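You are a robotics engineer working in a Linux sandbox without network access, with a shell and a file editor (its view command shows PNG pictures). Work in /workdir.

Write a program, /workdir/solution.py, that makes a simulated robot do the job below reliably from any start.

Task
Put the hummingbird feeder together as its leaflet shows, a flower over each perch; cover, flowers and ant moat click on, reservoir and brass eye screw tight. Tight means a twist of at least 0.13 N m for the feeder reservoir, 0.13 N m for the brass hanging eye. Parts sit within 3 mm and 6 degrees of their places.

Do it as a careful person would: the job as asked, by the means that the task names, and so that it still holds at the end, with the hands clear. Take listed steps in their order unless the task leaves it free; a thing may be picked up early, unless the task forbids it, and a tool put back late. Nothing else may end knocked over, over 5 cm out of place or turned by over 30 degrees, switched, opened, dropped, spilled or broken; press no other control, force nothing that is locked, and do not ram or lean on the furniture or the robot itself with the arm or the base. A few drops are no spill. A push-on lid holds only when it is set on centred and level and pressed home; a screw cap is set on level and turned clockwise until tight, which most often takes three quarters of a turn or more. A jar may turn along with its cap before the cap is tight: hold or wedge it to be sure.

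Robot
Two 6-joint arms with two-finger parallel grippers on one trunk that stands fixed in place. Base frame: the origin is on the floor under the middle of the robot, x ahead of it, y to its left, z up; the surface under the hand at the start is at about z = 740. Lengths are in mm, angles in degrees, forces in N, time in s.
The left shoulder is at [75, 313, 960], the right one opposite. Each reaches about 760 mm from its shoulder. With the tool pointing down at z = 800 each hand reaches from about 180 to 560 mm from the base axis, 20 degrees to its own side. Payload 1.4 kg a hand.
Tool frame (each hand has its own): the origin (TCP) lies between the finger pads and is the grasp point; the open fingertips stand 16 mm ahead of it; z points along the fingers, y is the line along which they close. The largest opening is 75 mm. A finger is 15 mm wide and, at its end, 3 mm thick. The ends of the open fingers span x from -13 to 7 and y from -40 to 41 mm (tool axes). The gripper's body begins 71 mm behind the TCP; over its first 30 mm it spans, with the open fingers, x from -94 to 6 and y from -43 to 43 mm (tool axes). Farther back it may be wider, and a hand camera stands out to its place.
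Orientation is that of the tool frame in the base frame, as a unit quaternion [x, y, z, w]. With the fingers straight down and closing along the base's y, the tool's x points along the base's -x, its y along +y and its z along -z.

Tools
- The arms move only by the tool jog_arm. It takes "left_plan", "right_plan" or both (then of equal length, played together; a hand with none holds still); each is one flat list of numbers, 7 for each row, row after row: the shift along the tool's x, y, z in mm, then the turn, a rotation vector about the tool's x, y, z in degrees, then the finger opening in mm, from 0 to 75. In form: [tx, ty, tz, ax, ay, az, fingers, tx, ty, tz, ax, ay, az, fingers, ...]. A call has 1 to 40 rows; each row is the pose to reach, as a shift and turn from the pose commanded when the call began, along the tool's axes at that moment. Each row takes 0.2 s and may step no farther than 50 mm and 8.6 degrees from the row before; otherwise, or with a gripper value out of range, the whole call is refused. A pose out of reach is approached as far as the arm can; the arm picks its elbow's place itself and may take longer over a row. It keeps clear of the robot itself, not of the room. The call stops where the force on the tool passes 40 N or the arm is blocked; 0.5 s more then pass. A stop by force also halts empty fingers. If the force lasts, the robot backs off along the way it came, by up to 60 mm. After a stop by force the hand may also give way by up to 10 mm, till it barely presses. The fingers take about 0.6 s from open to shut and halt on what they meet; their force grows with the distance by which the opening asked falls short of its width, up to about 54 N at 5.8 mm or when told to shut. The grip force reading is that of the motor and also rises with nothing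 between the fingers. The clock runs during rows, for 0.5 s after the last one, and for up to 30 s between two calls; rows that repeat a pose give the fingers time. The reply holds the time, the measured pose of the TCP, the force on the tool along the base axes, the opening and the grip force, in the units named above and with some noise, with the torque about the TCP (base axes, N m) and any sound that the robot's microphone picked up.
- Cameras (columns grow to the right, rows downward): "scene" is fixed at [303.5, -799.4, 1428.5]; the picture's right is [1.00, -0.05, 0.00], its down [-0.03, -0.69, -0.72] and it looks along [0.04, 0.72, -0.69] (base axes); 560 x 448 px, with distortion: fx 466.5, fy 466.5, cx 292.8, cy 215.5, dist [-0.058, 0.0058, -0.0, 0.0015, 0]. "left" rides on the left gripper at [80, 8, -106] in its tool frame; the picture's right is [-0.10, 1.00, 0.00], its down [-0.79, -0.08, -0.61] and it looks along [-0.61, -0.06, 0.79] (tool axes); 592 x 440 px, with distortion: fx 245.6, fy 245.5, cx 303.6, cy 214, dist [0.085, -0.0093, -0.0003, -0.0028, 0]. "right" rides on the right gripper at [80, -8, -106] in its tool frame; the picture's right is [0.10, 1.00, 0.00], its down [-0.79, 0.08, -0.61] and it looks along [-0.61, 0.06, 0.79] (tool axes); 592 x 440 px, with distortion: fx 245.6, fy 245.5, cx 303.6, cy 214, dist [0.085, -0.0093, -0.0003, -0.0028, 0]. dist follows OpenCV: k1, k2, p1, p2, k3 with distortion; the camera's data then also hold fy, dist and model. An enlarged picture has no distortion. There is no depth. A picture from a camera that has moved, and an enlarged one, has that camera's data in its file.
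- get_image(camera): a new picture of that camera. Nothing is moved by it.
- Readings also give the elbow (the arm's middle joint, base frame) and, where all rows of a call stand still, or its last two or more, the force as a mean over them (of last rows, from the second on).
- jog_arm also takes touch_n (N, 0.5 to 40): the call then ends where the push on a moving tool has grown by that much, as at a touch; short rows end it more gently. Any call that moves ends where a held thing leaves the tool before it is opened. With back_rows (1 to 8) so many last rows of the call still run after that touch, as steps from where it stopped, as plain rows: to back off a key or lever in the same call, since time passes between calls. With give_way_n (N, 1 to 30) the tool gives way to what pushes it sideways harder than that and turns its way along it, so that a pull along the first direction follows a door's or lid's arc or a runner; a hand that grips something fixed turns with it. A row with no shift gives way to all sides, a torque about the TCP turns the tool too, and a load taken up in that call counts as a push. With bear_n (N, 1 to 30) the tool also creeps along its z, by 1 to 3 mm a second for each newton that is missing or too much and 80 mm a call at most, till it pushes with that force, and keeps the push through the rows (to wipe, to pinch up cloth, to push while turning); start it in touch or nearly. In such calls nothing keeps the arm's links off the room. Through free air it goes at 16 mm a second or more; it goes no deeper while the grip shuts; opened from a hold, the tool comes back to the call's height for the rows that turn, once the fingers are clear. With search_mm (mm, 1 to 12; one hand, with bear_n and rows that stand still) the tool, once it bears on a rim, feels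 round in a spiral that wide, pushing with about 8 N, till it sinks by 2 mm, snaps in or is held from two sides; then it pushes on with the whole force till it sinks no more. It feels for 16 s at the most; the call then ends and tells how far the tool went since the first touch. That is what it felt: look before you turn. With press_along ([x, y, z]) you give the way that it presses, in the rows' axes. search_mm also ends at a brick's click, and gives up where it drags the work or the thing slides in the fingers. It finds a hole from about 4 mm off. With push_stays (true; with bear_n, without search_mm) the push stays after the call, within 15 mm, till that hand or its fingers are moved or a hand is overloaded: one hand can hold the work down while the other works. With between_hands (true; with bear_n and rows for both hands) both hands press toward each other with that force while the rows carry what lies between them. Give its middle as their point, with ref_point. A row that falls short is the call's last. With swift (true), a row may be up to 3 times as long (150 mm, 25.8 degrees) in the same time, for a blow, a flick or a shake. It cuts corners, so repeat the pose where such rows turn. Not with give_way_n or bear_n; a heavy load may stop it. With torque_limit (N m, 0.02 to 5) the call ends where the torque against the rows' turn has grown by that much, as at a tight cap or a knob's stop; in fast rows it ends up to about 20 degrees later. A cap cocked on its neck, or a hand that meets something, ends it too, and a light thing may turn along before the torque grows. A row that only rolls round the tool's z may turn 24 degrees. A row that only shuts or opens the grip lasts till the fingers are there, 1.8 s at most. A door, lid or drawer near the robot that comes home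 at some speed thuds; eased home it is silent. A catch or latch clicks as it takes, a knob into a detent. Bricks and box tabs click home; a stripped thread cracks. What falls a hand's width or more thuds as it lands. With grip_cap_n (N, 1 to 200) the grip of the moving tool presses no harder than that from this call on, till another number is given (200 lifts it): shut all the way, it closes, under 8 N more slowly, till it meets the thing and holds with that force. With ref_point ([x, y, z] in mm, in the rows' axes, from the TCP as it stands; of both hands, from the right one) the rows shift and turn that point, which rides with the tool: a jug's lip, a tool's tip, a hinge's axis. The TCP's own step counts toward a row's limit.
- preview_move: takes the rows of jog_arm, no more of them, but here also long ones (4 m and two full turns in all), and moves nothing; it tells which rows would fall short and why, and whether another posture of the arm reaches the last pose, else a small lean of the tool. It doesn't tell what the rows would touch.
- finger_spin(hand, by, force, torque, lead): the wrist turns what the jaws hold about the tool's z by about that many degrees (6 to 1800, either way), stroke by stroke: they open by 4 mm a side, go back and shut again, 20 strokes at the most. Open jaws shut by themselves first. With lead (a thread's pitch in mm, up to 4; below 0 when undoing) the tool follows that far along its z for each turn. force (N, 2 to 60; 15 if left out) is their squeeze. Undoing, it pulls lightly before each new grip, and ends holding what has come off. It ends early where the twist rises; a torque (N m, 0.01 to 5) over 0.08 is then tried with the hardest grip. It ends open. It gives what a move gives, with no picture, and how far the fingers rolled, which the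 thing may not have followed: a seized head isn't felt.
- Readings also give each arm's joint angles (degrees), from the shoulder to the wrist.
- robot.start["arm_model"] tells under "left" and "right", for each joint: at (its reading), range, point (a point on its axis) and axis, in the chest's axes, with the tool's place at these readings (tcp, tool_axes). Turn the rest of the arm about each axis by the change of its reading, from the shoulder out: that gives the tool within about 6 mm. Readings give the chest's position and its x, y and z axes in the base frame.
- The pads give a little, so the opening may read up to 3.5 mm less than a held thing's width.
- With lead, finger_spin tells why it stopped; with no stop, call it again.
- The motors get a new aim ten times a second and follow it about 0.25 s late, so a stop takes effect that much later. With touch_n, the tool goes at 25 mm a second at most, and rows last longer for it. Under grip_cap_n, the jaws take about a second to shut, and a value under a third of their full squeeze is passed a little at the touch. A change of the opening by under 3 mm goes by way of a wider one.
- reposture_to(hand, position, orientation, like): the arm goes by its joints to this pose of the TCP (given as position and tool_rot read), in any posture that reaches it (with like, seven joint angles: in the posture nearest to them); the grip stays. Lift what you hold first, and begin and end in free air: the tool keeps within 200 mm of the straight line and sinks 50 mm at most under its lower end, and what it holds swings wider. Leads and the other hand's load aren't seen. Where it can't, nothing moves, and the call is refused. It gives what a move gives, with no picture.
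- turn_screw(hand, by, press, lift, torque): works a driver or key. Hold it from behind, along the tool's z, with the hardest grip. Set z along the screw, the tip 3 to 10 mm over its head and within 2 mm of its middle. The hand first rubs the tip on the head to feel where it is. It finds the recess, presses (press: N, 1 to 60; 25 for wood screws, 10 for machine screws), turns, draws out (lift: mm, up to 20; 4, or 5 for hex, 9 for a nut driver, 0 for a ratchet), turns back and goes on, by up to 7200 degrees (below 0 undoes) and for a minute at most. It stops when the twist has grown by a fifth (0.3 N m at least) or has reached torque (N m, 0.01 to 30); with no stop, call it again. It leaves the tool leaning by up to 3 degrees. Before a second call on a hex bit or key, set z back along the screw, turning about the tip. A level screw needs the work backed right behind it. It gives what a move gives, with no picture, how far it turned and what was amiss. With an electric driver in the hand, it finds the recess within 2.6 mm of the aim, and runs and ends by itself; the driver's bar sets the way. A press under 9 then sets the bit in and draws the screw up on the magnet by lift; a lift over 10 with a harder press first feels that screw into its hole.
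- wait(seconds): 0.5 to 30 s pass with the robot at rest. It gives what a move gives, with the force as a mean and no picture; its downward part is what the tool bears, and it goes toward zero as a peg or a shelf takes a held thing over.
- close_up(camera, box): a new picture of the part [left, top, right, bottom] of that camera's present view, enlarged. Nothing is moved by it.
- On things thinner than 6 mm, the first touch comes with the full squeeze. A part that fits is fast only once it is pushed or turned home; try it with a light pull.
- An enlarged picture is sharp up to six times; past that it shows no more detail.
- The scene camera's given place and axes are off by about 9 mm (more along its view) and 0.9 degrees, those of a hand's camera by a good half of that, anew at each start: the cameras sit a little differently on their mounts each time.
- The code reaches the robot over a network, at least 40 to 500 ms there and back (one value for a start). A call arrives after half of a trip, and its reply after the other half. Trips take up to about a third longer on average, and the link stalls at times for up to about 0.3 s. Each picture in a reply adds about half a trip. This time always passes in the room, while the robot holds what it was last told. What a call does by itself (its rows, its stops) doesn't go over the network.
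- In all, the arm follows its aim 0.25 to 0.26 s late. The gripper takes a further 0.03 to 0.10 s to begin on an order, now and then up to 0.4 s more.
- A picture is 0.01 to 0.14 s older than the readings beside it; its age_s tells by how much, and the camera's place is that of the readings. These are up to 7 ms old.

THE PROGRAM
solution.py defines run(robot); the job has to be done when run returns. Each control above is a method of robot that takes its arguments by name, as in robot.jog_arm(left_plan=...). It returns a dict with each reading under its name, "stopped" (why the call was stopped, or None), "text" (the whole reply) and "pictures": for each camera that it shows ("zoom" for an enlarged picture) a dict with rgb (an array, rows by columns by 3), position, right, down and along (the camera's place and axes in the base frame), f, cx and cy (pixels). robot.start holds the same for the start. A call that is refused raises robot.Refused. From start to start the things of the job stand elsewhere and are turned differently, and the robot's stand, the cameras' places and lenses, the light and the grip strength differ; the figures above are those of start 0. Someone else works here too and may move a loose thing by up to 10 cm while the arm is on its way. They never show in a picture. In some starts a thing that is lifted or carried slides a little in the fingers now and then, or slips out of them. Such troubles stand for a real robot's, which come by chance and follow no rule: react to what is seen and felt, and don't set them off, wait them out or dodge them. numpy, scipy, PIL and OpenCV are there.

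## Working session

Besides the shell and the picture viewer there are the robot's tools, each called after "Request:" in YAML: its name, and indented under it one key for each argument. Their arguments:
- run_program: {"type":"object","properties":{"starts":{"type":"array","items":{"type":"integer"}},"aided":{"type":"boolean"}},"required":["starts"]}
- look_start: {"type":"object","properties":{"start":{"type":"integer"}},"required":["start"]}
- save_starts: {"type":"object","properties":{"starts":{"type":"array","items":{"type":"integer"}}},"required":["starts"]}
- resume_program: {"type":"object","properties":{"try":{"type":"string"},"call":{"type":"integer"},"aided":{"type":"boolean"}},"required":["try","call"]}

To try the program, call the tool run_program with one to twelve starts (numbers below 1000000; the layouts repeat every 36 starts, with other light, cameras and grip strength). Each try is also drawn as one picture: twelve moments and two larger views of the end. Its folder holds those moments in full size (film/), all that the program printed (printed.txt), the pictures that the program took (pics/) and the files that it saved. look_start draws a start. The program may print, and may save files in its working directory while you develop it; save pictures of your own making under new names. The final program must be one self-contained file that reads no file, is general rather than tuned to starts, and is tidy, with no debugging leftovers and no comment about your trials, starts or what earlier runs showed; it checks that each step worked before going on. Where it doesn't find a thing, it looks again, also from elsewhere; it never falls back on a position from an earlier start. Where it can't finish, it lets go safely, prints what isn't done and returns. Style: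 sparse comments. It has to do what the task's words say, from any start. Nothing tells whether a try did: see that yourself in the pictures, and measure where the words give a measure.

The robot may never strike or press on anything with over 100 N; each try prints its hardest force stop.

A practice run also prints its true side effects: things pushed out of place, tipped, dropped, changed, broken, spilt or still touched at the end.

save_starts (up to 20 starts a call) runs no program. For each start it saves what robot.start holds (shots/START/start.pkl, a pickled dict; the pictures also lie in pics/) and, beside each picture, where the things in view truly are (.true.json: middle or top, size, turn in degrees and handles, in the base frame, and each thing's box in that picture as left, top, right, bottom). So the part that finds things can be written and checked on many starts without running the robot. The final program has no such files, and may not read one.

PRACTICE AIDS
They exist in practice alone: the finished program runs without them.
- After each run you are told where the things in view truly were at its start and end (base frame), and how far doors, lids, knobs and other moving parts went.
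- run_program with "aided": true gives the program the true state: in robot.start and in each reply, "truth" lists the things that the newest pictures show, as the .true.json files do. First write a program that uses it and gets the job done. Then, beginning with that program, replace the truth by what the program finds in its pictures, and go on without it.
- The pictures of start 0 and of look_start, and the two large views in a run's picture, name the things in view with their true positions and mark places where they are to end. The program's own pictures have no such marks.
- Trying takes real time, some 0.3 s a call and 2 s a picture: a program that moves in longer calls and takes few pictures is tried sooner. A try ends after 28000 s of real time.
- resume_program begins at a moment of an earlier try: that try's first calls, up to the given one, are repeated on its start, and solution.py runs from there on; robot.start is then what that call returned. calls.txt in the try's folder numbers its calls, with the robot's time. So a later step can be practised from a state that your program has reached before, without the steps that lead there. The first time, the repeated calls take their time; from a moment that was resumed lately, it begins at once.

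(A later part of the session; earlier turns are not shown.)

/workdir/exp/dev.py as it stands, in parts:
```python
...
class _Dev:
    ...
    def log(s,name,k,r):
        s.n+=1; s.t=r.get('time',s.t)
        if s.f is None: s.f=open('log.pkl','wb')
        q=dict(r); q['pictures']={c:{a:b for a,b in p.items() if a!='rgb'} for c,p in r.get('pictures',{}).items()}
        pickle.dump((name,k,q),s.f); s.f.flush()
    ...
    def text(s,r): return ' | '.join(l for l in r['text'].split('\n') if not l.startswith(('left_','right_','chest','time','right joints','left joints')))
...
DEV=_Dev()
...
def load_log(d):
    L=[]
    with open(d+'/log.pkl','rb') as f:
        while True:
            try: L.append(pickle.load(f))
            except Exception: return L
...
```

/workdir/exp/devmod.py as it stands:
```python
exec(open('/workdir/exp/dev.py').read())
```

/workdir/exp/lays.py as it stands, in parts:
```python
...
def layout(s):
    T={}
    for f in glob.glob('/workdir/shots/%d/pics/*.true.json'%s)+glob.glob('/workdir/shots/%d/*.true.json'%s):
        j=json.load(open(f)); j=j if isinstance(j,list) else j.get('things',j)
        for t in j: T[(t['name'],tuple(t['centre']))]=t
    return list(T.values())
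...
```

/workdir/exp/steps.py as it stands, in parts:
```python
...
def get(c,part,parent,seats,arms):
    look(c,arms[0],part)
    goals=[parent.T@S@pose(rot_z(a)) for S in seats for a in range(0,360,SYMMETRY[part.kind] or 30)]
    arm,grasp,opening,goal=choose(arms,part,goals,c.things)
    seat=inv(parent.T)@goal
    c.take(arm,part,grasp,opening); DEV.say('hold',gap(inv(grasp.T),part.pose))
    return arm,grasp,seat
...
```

```bash
cd /workdir; cat runs/025_start16/solution.py; echo ------; cat runs/033_start16/solution.py; echo ------; cat runs/011_start16/solution.py 2>/dev/null || ls runs | head -30; echo -----; cat exp/lays.py exp/sv.py tmp/t2.py
```

```text
import sys; sys.path.insert(0,'/workdir/exp')
from devmod import *
exec(open('/workdir/exp/steps.py').read())
def tr(c,arm,*ks):
    t=c.call('get_image',camera=arm.hand)['truth']; t={NAMES[x['name']]:x for x in t}
    return [([int(v) for v in t[k]['centre']],int(t[k]['yaw']),t[k]['tilt']) for k in ks if k in t]
@guarded
def run(robot):
    c=DEV.load(robot,'020_start16/state_282.pkl'); L,R=c.arms; arm=L
    base,cover=c.base,kinds(c,'cover')[0]; res=arm.load; H=inv(res.pose)
    S=SEATS['reservoir'][1][0]
    seat=S@pose(rot_z(310))
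    c.enter(arm,cover,seat,3); tip=res.pose[:3,3]; DEV.save(c)
    def about(A,a,T): return A@pose(rot_z(a),(0,0,3*a/360))@inv(A)@T
    total=0
    for s in range(7):
        A=cover.T@S
        if s==0:
            r=arm.push(5,tip); DEV.say('push',arm.force,arm.torque,DEV.text(r),tr(c,arm,'base','cover','reservoir'))
        r=arm.push(12,tip); DEV.say('push',arm.force,arm.torque,DEV.text(r),tr(c,arm,'base','cover','reservoir'))
        T0=arm.T; far=max(a for a in range(0,220,10) if all(arm.angles(about(A,-b,T0))[1]>6 for b in range(0,a+1,10)))
        a=0
        while a+30<=far:
            r=arm.follow([about(A,-a-b,T0) for b in range(6,31,6)],rest=1,force=12,tip=tip); a+=30; total+=30
            DEV.say(total,gap(about(A,-a,T0),arm.T),arm.force,arm.torque,DEV.text(r),tr(c,arm,'base','cover','reservoir'))
            if abs(arm.torque[2])>0.2: DEV.save(c); return
        arm.push(0,tip,2); c.release(arm,74); T1=arm.T
        N=pose(DOWN,A[:3,3]+(0,0,100))
        ok=[a for a in range(0,360,5) if arm.angles(about(A,a,N)@pose())[1]>7]
        start=max(ok,key=lambda a: arm.angles(about(A,a,N))[0][5])
        N=pose(rot_z(start)@DOWN,A[:3,3]+(0,0,100))
        q0,q1=arm.q,arm.angles(N)[0]
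        turn=wrap(heading(N[:3,0])-heading(T1[:3,0])-150)+150
        arm.follow([between(about(A,turn*k,T1),about(A,turn*(k-1),N),k) for k in np.linspace(0,1,int(turn/8)+2)[1:]],rest=1)
        c.sight(arm,base,3); A=cover.T@S; N=pose(N[:3,:3],A[:3,3]+(0,0,100))
        arm.settle(N,1.0,(0,0,0),3); DEV.say('regrip',turn,gap(N,arm.T)); r=arm.grip(0); DEV.say(arm.width,DEV.text(r))
        res.put(A,hand=arm); arm.load=res; tip=res.pose[:3,3]; DEV.save(c)
------
import sys; sys.path.insert(0,'/workdir/exp')
from devmod import *
exec(open('/workdir/exp/steps.py').read())
@guarded
def run(robot):
    c=DEV.load(robot,'032_start16/state_508.pkl'); L,R=c.arms; arm=L
    base,cover,res,moat,eye=[kinds(c,k)[0] for k in ('base','cover','reservoir','moat','eye')]
    S=SEATS['eye'][1][0]; total=0
    def span(A,T0): return max([0]+[a for a in range(0,250,10) if all(arm.angles(about(A,-b,T0))[1]>4 for b in range(0,a+1,10))])
    for s in range(6):
        A=moat.T@S; tip=eye.pose[:3,3]
        if s:
            r=arm.push(8,tip); DEV.say('push',arm.force,arm.torque,DEV.text(r),tr(c,arm,'base','cover','moat','eye'))
            T0=arm.T; far=span(A,T0); a=0
            while a+20<=far:
                r=arm.follow([about(A,-a-b,T0) for b in range(5,21,5)],rest=1,force=8,tip=tip); a+=20; total+=20
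                DEV.say(total,gap(about(A,-a,T0),arm.T),arm.force,arm.torque,DEV.text(r),[t[:3] for t in tr(c,arm,'base','cover','moat','eye')])
                if abs(arm.torque[2])>0.2: DEV.save(c); return
        arm.push(0,tip,2); E=pose(levelled(eye.T)[:3,:3],np.r_[A[:2,3],A[2,3]+1.5]); c.release(arm,55); T1=arm.T
        gs=[g for g in grasps('eye') if g.lean==-10 and g.cost>0]
        g=max(gs,key=lambda g: span(A,E@g.T)); N=E@g.T
        turn=wrap(heading(N[:3,0])-heading(T1[:3,0])-100)+100
        arm.follow([between(about(A,turn*k,T1),about(A,turn*(k-1),N),k) for k in np.linspace(0,1,int(abs(turn)/8)+4)[1:]],rest=1)
        c.sight(arm,base,3); N=shifted(N,np.r_[(moat.T@S-A)[:2,3],0]); E=N@inv(g.T)
        arm.settle(N,1.0,(0,0,0),3); DEV.say('regrip',turn,g.width,span(A,N),gap(N,arm.T)); r=arm.grip(0); DEV.say(arm.width,DEV.text(r))
        eye.put(E,hand=arm); arm.load=eye; DEV.save(c)
------
002_start0
003_start0
004_start10
004_start2
004_start3
004_start7
005_start0
005_start13
005_start16
005_start2
005_start3
005_start4
005_start7
005_start9
006_start0
007_start10
007_start16
007_start18
007_start2
008_start16
008_start18
008_start2
009_start16
009_start18
010_start16
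011_start36
011_start37
011_start39
011_start40
011_start41
-----
import sys; sys.path.insert(0,'/workdir/exp')
from devmod import *
def layout(s):
    T={}
    for f in glob.glob('/workdir/shots/%d/pics/*.true.json'%s)+glob.glob('/workdir/shots/%d/*.true.json'%s):
        j=json.load(open(f)); j=j if isinstance(j,list) else j.get('things',j)
        for t in j: T[(t['name'],tuple(t['centre']))]=t
    return list(T.values())
COL={'base':(0,0,255),'cover':(120,0,200),'perch':(0,150,0),'flower':(0,200,230),'gasket':(0,0,0),'reservoir':(200,150,100),'moat':(0,0,130),'eye':(0,120,180),'board':(120,170,210),'stand':(120,170,210),'leaflet':(180,180,180),'robot':(90,90,90)}
def top(things,txt='',k=0.4,im=None):
    xs,ys=np.meshgrid(np.arange(800,100,-1/k),np.arange(600,-600,-1/k),indexing='ij')
    if im is None: im=np.full(xs.shape+(3,),255,np.uint8)
    for t in things:
        if t.kind=='robot': continue
        d=np.min([t.distance(np.stack([xs,ys,xs*0+z],-1)) for z in ((743,752,760) if t.kind!='reservoir' else (800,))],0)
        im[d<1.5]=COL[t.kind]
    for y in (300,-300):
        for r in (420,):cv2.circle(im,(int((600-y)*k),int((800-60)*k)),int(r*k),(255,150,150),1)
    cv2.putText(im,txt,(3,14),0,0.5,(0,0,0),1); im[-1]=0; im[:,-1]=0
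    return im
if __name__=='__main__':
    ims=[top([thing_of(t) for t in layout(s)],str(s)) for s in range(20)]
    cv2.imwrite('tmp/m.png',np.vstack([np.hstack(ims[i:i+4]) for i in range(0,20,4)]))
import sys; sys.path.insert(0,'/workdir/exp')
from devmod import *
import __main__
for _n in ('Cell','Arm','Thing','Stay','View','Shape'): setattr(__main__,_n,globals()[_n])
RUNS=sorted(os.path.basename(d) for d in glob.glob('/workdir/runs/011_start*'))
def survey(run,calibrated=True):
    f=sorted(glob.glob('/workdir/runs/%s/state_*.pkl'%run),key=lambda f:int(f.split('_')[-1][:-4]))[-1]
    n,c=pickle.load(open(f,'rb')); recs=load_views(run); views=[]; T={}
    for name,tag,k in load_log('/workdir/runs/'+run):
        if name=='note' and tag=='survey':
            arm=c.arms[HANDS.index(k['hand'])]; rec=recs[k['call']]
            v=view_of(rec,arm.balance); v.arm,v.bent,v.call=arm,k['bent'],k['call']; v.raw=cv2.imread(rec[0])[:,:,::-1]
            v.T=arm.camera(v.bent); tool=v.T@inv(arm.eye); v.hide(fingers(75),tool,.8); v.hide(PALM,tool,2.); v.tool=tool
            views.append(v)
    for rec in recs.values():
        for t in rec[2]['truth']: T[t['name'],tuple(t['centre'])]=t
    return c,views,[thing_of(t) for t in T.values()],list(T.values())
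import sys; sys.path.insert(0,'/workdir/exp')
from sv import *
from lays import top
ims=[]
for run in RUNS:
    c,views,things,_=survey(run); t0=time.process_time()
    for a in c.arms: a.errors=np.zeros(18)
    for v in views: v.T=v.arm.camera(v.bent); v.hand=[(fingers(75),inv(v.arm.eye)),(PALM,inv(v.arm.eye))]
    stays={}; n=[0,0]
    pf='tmp/cal_%s.pkl'%run
    for v in views:
        if os.path.exists(pf): break
        for u in things:
            if u.kind in('base','cover','moat') and norm(u.middle-v.T[:3,3])<650:
                ok=v.open; ms=[m for b in blobs(v,'red',ok) for m in match_blob(v,b,ok,u.shape,resting_poses(u.kind)[:6 if u.kind!='moat' else 1])[:1] if norm(m[1][:3,3]-u.T[:3,3])<60]
                if not ms: continue
                f=fit([v],u.shape,max(ms,key=lambda m:m[0])[1],14,(25,25,25,6,6,10),9)
                if f.score>.8 and f.shown>.45:
                    stays.setdefault(u.kind,Stay(u.kind,f.T)).add(v,f); n[c.arms.index(v.arm)]+=1
    if not os.path.exists(pf): calibrate(c.arms,list(stays.values()),5); pickle.dump([a.errors for a in c.arms],open(pf,'wb'))
    for a,e in zip(c.arms,pickle.load(open(pf,'rb'))): a.errors=e
    for v in views: v.T=v.arm.camera(v.bent)
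    t1=time.process_time(); tb=Table(views); t2=time.process_time()
    found=detect(views,list(SHAPES),tb.things,tb); t3=time.process_time()
    out=''
    for t in tb.things:
        u=[x for x in things if x.kind==t.kind]
        if u: out+=' %s %s'%(t.kind[:2],np.r_[gap(u[0].T,t.T)[:2],wrap(heading(t.T[:3,0])-heading(u[0].T[:3,0]),180)*(t.kind!='stand')].round().astype(int))
    print(run[-2:],'%.1f'%(t3-t2),end='')
    s='   '
    for k in SHAPES:
        s+=' '+k[:3]
        for w,t in [g for g in found if g[1].kind==k][:COUNTS[k]+1]:
            m=t.middle
            e=min([norm(m-x.middle) for x in things if x.kind==k],default=999); s+=' %.2f/%d'%(w,e)+'*'*(abs(t.T[2,3]-resting_poses(k)[0,2,3])>.5).item()
    print(s)
    im=np.repeat(DEV.maps[0][::-1,::-1,None]*100+(tb.margin(MAP)>0)[::-1,::-1,None]*100,3,2).astype(np.uint8); im[...,2]=np.maximum(im[...,2],DEV.maps[1][::-1,::-1]*255); ims.append(im)
cv2.imwrite('tmp/m.png',np.vstack([np.hstack(ims[i:i+4]) for i in (0,4,8)]))
```

View /workdir/start0/pics/000_scene.png

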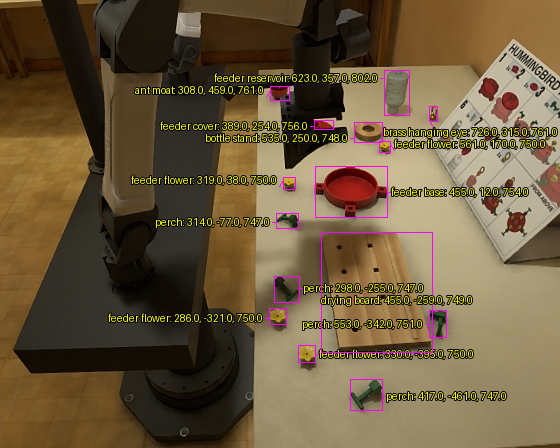

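```bash
cd /workdir; python3 exp/lays.py; cat runs/011_start36/solution.py; python3 - <<'E'
import sys; sys.path.insert(0,'/workdir/exp')
from lays import *
for s in (0,3,4,10,14):
    for t in layout(s):
        if t['name'] in('perch','feeder flower') and abs(t.get('tilt',0)-(23 if t['name']=='perch' else 0))>4 or (s==10 and t['name']=='feeder flower'): print(s,{k:v for k,v in t.items() if k!='box'})
E
```

```text
import sys; sys.path.insert(0,'/workdir/exp')
from devmod import *
@guarded
def run(robot):
    c=Cell(robot); L,R=c.arms; seen={}; views=[]
    for a in c.arms:
        a.balance=colour_balance(a.lens); a.jump(a.angles(pose(DOWN,[260,440*a.side,980]))[0])
    for a in c.arms:
        for i,(x,y,l) in enumerate([(260,440,0),(500,420,20),(490,170,20),(400,300,5),(260,150,0)]):
            if i: a.jump(a.angles(pose(rot_y(-l)@DOWN,[x,y*a.side,980]))[0])
            a.steer([a.aim]*2)
            if i==3: find_mount(a)
            r=c.call('get_image',camera=a.hand); DEV.note('survey',hand=a.hand,bent=a.bent,call=DEV.n,q=a.q,play=a.play)
            for t in r['truth']: seen[t['name'],tuple(t['centre'])]=t
        c.park(a)
    c.things=[thing_of(t) for t in seen.values()]
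    print(len(c.things)); DEV.save(c)
    base=[t for t in c.things if t.kind=='base'][0]
    for a in c.arms:
        for i,(yaw,lean,z) in enumerate([(0,0,900),(70,15,850),(-70,-20,850),(0,-30,830)]):
            az=heading(base.T[:3,3]-a.shoulder); Rt=rot_z(az)@rot_y(-15)@rot_z(yaw)@DOWN@rot_y(lean); T=pose(Rt,base.T[:3,3]+UP*14)@pose(p=(-30,0,740-z))
            if a.angles(T)[1]<5 or room(a,[T],75,c.things)<15: continue
            c.travel(a,T); a.steer([a.aim]*5); v,f=c.identify(a,base) if base.stay is None else c.sight(a,base,12,(15,15,10,5,5,5)); c.note(v,base,f)
        print(a.errors); c.park(a)
    DEV.save(c)
0 {'name': 'perch', 'centre': [553.0, -342.0, 751.0], 'size': [45.0, 30.0, 26.0], 'yaw': -111.0, 'tilt': 90, 'foot_top_z': [732.0, 771.0]}
3 {'name': 'perch', 'centre': [247.0, -290.0, 751.0], 'size': [45.0, 30.0, 26.0], 'yaw': -172.0, 'tilt': 90, 'foot_top_z': [732.0, 771.0]}
3 {'name': 'feeder flower', 'centre': [419.0, -201.0, 749.0], 'size': [26.0, 26.0, 21.0], 'yaw': -138.0, 'tilt': 58, 'foot_top_z': [730.0, 768.0]}
4 {'name': 'perch', 'centre': [578.0, -235.0, 754.0], 'size': [45.0, 30.0, 26.0], 'yaw': 115.0, 'tilt': 2, 'foot_top_z': [740.0, 768.0]}
4 {'name': 'feeder flower', 'centre': [405.0, -421.0, 749.0], 'size': [26.0, 26.0, 21.0], 'yaw': -4.0, 'tilt': 58, 'foot_top_z': [730.0, 768.0]}
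10 {'name': 'perch', 'centre': [492.0, -519.0, 751.0], 'size': [45.0, 30.0, 26.0], 'yaw': 169.0, 'tilt': 90, 'foot_top_z': [732.0, 771.0]}
10 {'name': 'feeder flower', 'centre': [523.0, 5.0, 750.0], 'size': [26.0, 26.0, 21.0], 'yaw': -129.0, 'tilt': 0, 'foot_top_z': [740.0, 761.0]}
10 {'name': 'feeder flower', 'centre': [247.0, -286.0, 750.0], 'size': [26.0, 26.0, 21.0], 'yaw': -167.0, 'tilt': 0, 'foot_top_z': [740.0, 761.0]}
10 {'name': 'feeder flower', 'centre': [536.0, -71.0, 750.0], 'size': [26.0, 26.0, 21.0], 'yaw': -159.0, 'tilt': 0, 'foot_top_z': [740.0, 761.0]}
10 {'name': 'feeder flower', 'centre': [428.0, -451.0, 757.0], 'size': [26.0, 26.0, 21.0], 'yaw': -100.0, 'tilt': 0, 'foot_top_z': [747.0, 768.0]}
14 {'name': 'perch', 'centre': [518.0, -337.0, 757.0], 'size': [45.0, 30.0, 26.0], 'yaw': 166.0, 'tilt': 0, 'foot_top_z': [744.0, 770.0]}
14 {'name': 'feeder flower', 'centre': [372.0, -108.0, 749.0], 'size': [26.0, 26.0, 21.0], 'yaw': 44.0, 'tilt': 57, 'foot_top_z': [732.0, 766.0]}
```

View /workdir/tmp/m.png

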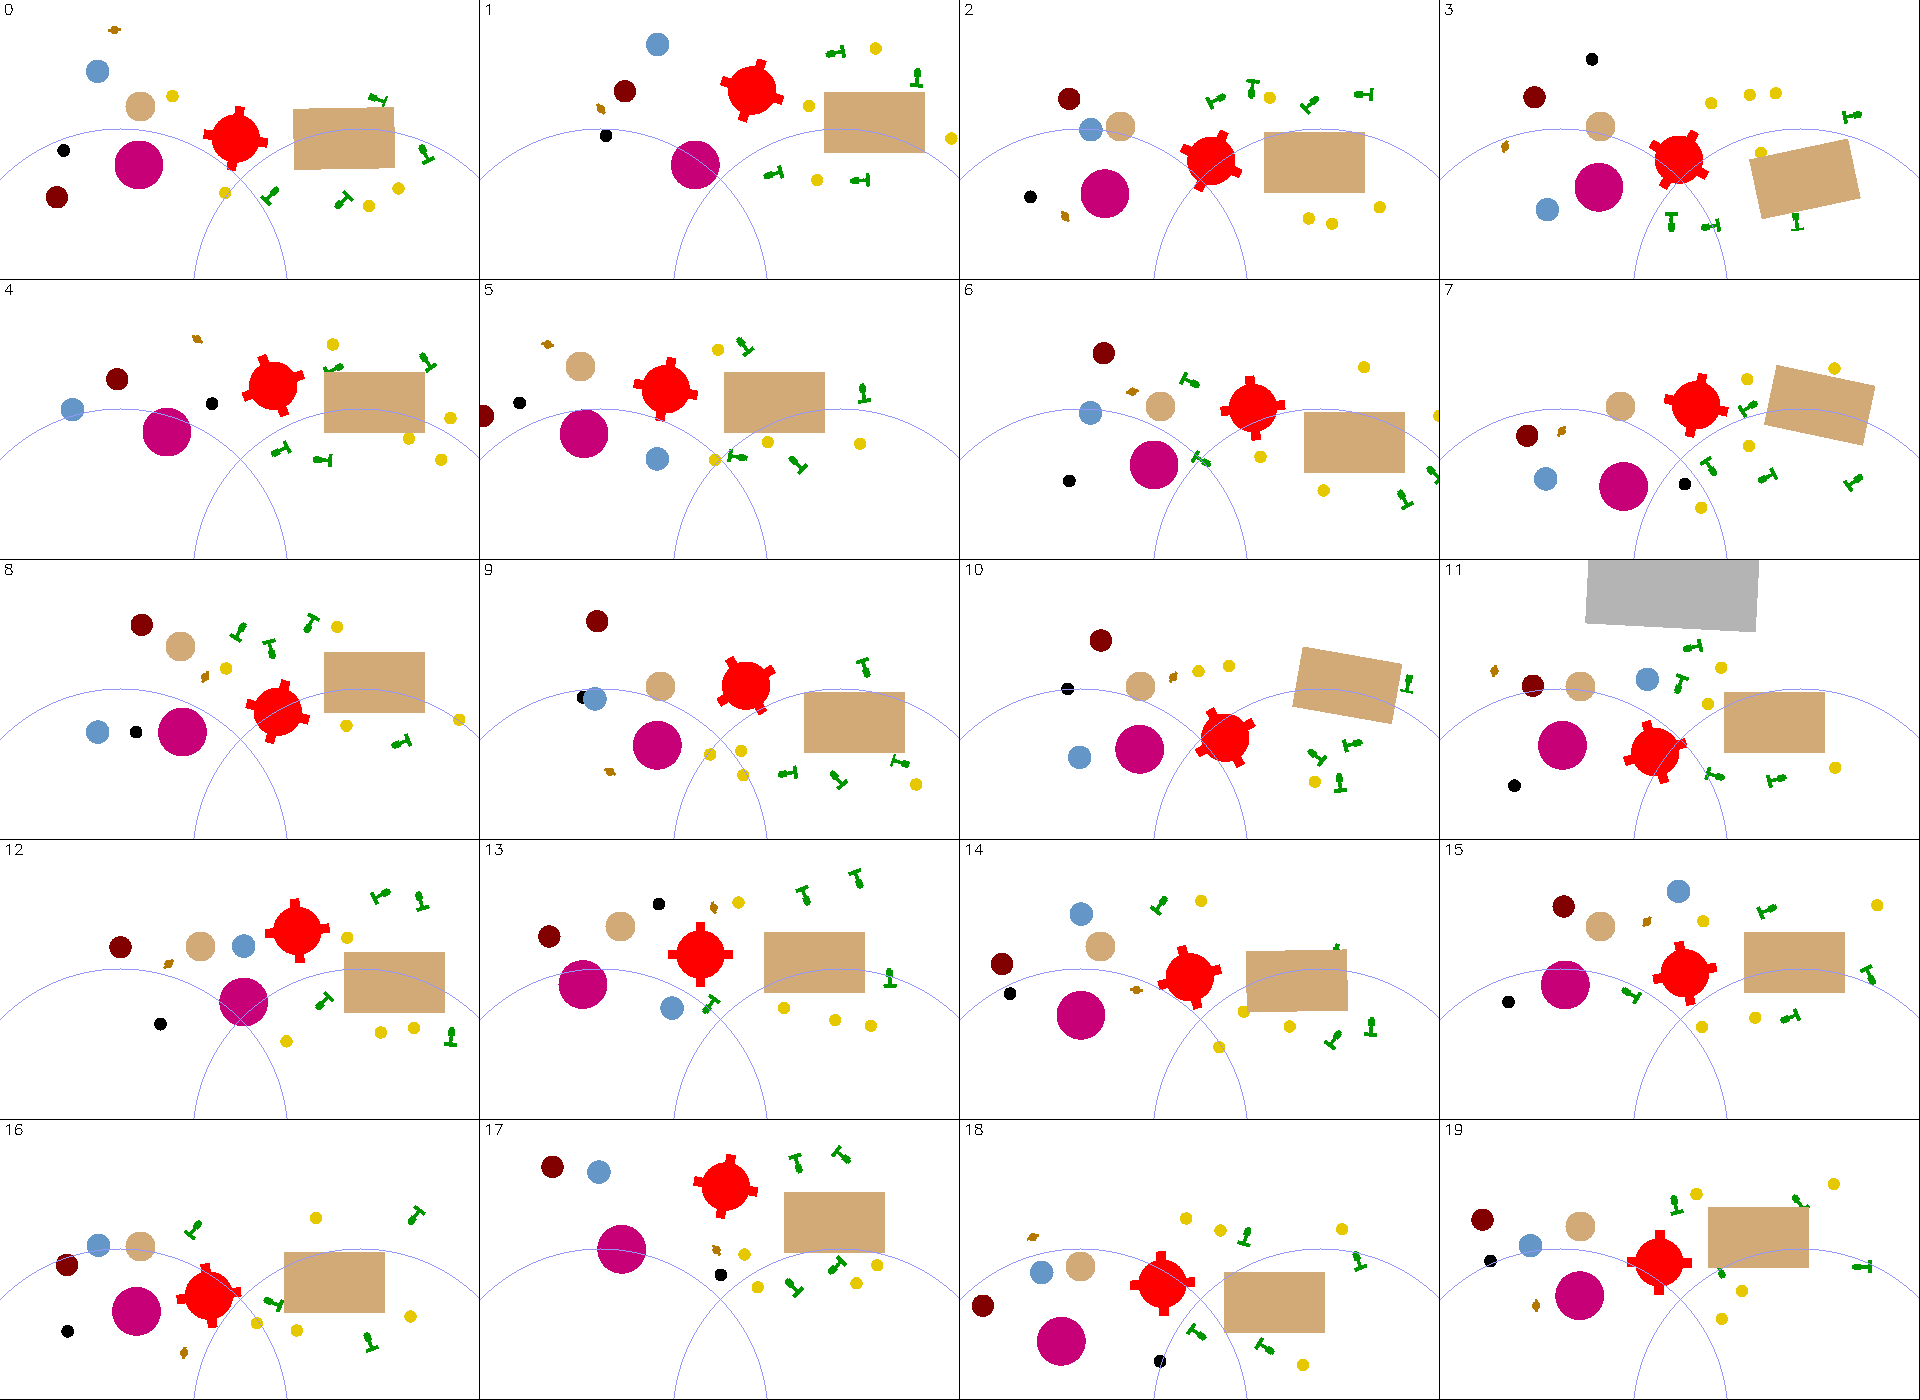

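```bash
cd /workdir; python3 - <<'E'
import sys; sys.path.insert(0,'/workdir/exp')
from devmod import *
seen=set(); keys=set()
for d in sorted(glob.glob('runs/0[1-4]*_start16')):
    for name,k,r in load_log(d) if os.path.exists(d+'/log.pkl') else []:
        if name=='note': continue
        keys|=set(r)
        import re
        t=re.sub(r'[-\d.]+','#',DEV.text(r))[:260]
        if (name,t) not in seen:
            seen.add((name,t)); print(name,'|',repr(r.get('stopped'))[:100],'|',t, {k:r[k] for k in r if 'hear' in k or 'sound' in k})
print(keys)
E
cat runs/041_start16/solution.py | head -40; cat runs/032_start16/solution.py
```

```text
reposture_to | None |  {}
jog_arm | None |  {}
get_image | None | taken {}
close_up | None | # times; it has an f, cx and cy of its own {}
jog_arm | None | heard: snap {'heard': 'snap'}
jog_arm | 'stopped in row 2 (left hand): it sank and bears again, or is held from two sides; the commanded pos | the left tool went since the first touch: [#, #, #] | stopped in row # (left hand): it sank and bears again, or is held from two sides; the commanded pose is now the measured one {}
jog_arm | None | the left tool went since the first touch: [#, #, #] {}
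jog_arm | None | heard: pop {'heard': 'pop'}
jog_arm | 'stopped in row 3 (left hand): the torque grew by the amount asked; the commanded pose is now the me | stopped in row # (left hand): the torque grew by the amount asked; the commanded pose is now the measured one {}
wait | None |  {}
{'2.12 times; it has an f, cx and cy of its own', '3.27 times; it has an f, cx and cy of its own', 'right_width', '1.58 times; it has an f, cx and cy of its own', '3.52 times; it has an f, cx and cy of its own', 'left_position', '1.37 times; it has an f, cx and cy of its own', 'right_joint angles', '1.72 times; it has an f, cx and cy of its own', '3.44 times; it has an f, cx and cy of its own', '2.01 times; it has an f, cx and cy of its own', '3.50 times; it has an f, cx and cy of its own', '3.34 times; it has an f, cx and cy of its own', '1.92 times; it has an f, cx and cy of its own', '2.33 times; it has an f, cx and cy of its own', '2.85 times; it has an f, cx and cy of its own', '1.83 times; it has an f, cx and cy of its own', 'stopped in row 2 (left hand)', 'stopped in row 3 (left hand)', '1.91 times; it has an f, cx and cy of its own', 'left_mean force', '1.93 times; it has an f, cx and cy of its own', '1.85 times; it has an f, cx and cy of its own', '3.01 times; it has an f, cx and cy of its own', '3.61 times; it has an f, cx and cy of its own', 'right_grip_force', '3.02 times; it has an f, cx and cy of its own', 'chest axes', '2.16 times; it has an f, cx and cy of its own', '3.21 times; it has an f, cx and cy of its own', 'left_tool_rot', 'chest position', '3.03 times; it has an f, cx and cy of its own', 'the left tool went since the first touch', '2.44 times; it has an f, cx and cy of its own', '3.47 times; it has an f, cx and cy of its own', 'truth', '2.14 times; it has an f, cx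 and cy of its own', '2.04 times; it has an f, cx and cy of its own', 'stopped', '3.24 times; it has an f, cx and cy of its own', '3.59 times; it has an f, cx and cy of its own', '1.63 times; it has an f, cx and cy of its own', 'heard', '1.51 times; it has an f, cx and cy of its own', 'right_mean force', '2.87 times; it has an f, cx and cy of its own', '1.89 times; it has an f, cx and cy of its own', '2.59 times; it has an f, cx and cy of its own', '1.99 times; it has an f, cx and cy of its own', 'taken', '3.58 times; it has an f, cx and cy of its own', '3.06 times; it has an f, cx and cy of its own', 'pictures', 'left_wrist_force', '1.55 times; it has an f, cx and cy of its own', '1.98 times; it has an f, cx and cy of its own', '2.09 times; it has an f, cx and cy of its own', '2.05 times; it has an f, cx and cy of its own', "right joints allow a turn about the tool's z of", '2.24 times; it has an f, cx and cy of its own', '2.32 times; it has an f, cx and cy of its own', 'left_joint angles', 'text', '2.94 times; it has an f, cx and cy of its own', '2.99 times; it has an f, cx and cy of its own', '2.36 times; it has an f, cx and cy of its own', '2.07 times; it has an f, cx and cy of its own', '1.76 times; it has an f, cx and cy of its own', '3.26 times; it has an f, cx and cy of its own', '1.94 times; it has an f, cx and cy of its own', 'right_elbow', 'right_position', '3.48 times; it has an f, cx and cy of its own', 'left_width', '3.04 times; it has an f, cx and cy of its own', 'left_grip_force', 'right_wrist_force', '2.06 times; it has an f, cx and cy of its own', '3.45 times; it has an f, cx and cy of its own', '1.90 times; it has an f, cx and cy of its own', '2.41 times; it has an f, cx and cy of its own', 'right_tool_rot', '3.60 times; it has an f, cx and cy of its own',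 '2.97 times; it has an f, cx and cy of its own', '3.40 times; it has an f, cx and cy of its own', '3.46 times; it has an f, cx and cy of its own', 'time', "left joints allow a turn about the tool's z of", '3.07 times; it has an f, cx and cy of its own', '2.46 times; it has an f, cx and cy of its own', '3.49 times; it has an f, cx and cy of its own', '2.26 times; it has an f, cx and cy of its own', 'left_ft_torque', '2.02 times; it has an f, cx and cy of its own', 'right_ft_torque', 'left_elbow'}
import sys; sys.path.insert(0,'/workdir/exp')
from devmod import *
exec(open('/workdir/exp/steps.py').read())
@guarded
def run(robot):
    c=DEV.load(robot,'010_start16/state_70.pkl'); L,R=c.arms; arm=L
    base=c.base
    look(c,arm,base)
    goal=pose(rot_z(150),(400,130,TABLE)); goal=pose(rot_z(150),(430,30,TABLE))
    opts=[g for g in grasps('base') if g.width<5]
    arm,grasp,opening,goal=choose([L],base,[goal],c.things,opts)
    DEV.say(gap(base.T,goal))
    c.take(arm,base,grasp,opening); DEV.say('hold',gap(inv(grasp.T),base.pose),tr(c,arm,'base'))
    T=goal@inv(base.pose)
    arm.glide(raised(T,45),20,rest=1); c.check_hold(arm); DEV.say(tr(c,arm,'base'))
    T=goal@inv(base.pose)
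    arm.glide(raised(T,6),10,rest=1); r=arm.glide(raised(T,-1.5),3,rest=1); DEV.say(arm.force,gap(goal,base.T),tr(c,arm,'base'))
    arm.push(0,(0,0,0)); c.release(arm,25); arm.glide(backed(arm.T,50),15,rest=1); DEV.say(tr(c,arm,'base'))
    c.park(arm)
import sys; sys.path.insert(0,'/workdir/exp')
from devmod import *
exec(open('/workdir/exp/steps.py').read())
@guarded
def run(robot):
    c=DEV.load(robot,'028_start16/state_450.pkl'); L,R=c.arms; arm=L
    base,cover,res,moat,eye=[kinds(c,k)[0] for k in ('base','cover','reservoir','moat','eye')]
    def rep(tag,r): DEV.say(tag,gap(moat.T@seat,eye.T)[:3],arm.force,arm.torque,DEV.text(r),tr(c,arm,'base','cover','moat','eye'))
    look(c,arm,eye)
    goals=[moat.T@SEATS['eye'][1][0]@pose(rot_z(a)) for a in range(0,360,5)]
    opts=[g for g in grasps('eye') if -20<=g.lean<=20]
    grasp=[g for g in opts if g.lean==10 and g.width>20 and (eye.T@g.T)[1,0]<0][0]; opening=50
    c.take(arm,eye,grasp,opening); DEV.say('hold',gap(inv(grasp.T),eye.pose)); DEV.save(c)
    H=inv(eye.pose)
    goal=min(goals,key=lambda g: strain(arm,raised(g@H,42))); seat=inv(moat.T)@goal
    c.enter(arm,moat,seat,1.5); DEV.save(c); tip=eye.pose[:3,3]
    for F in (2,4): rep(F,arm.push(F,tip))
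    DEV.save(c)
```

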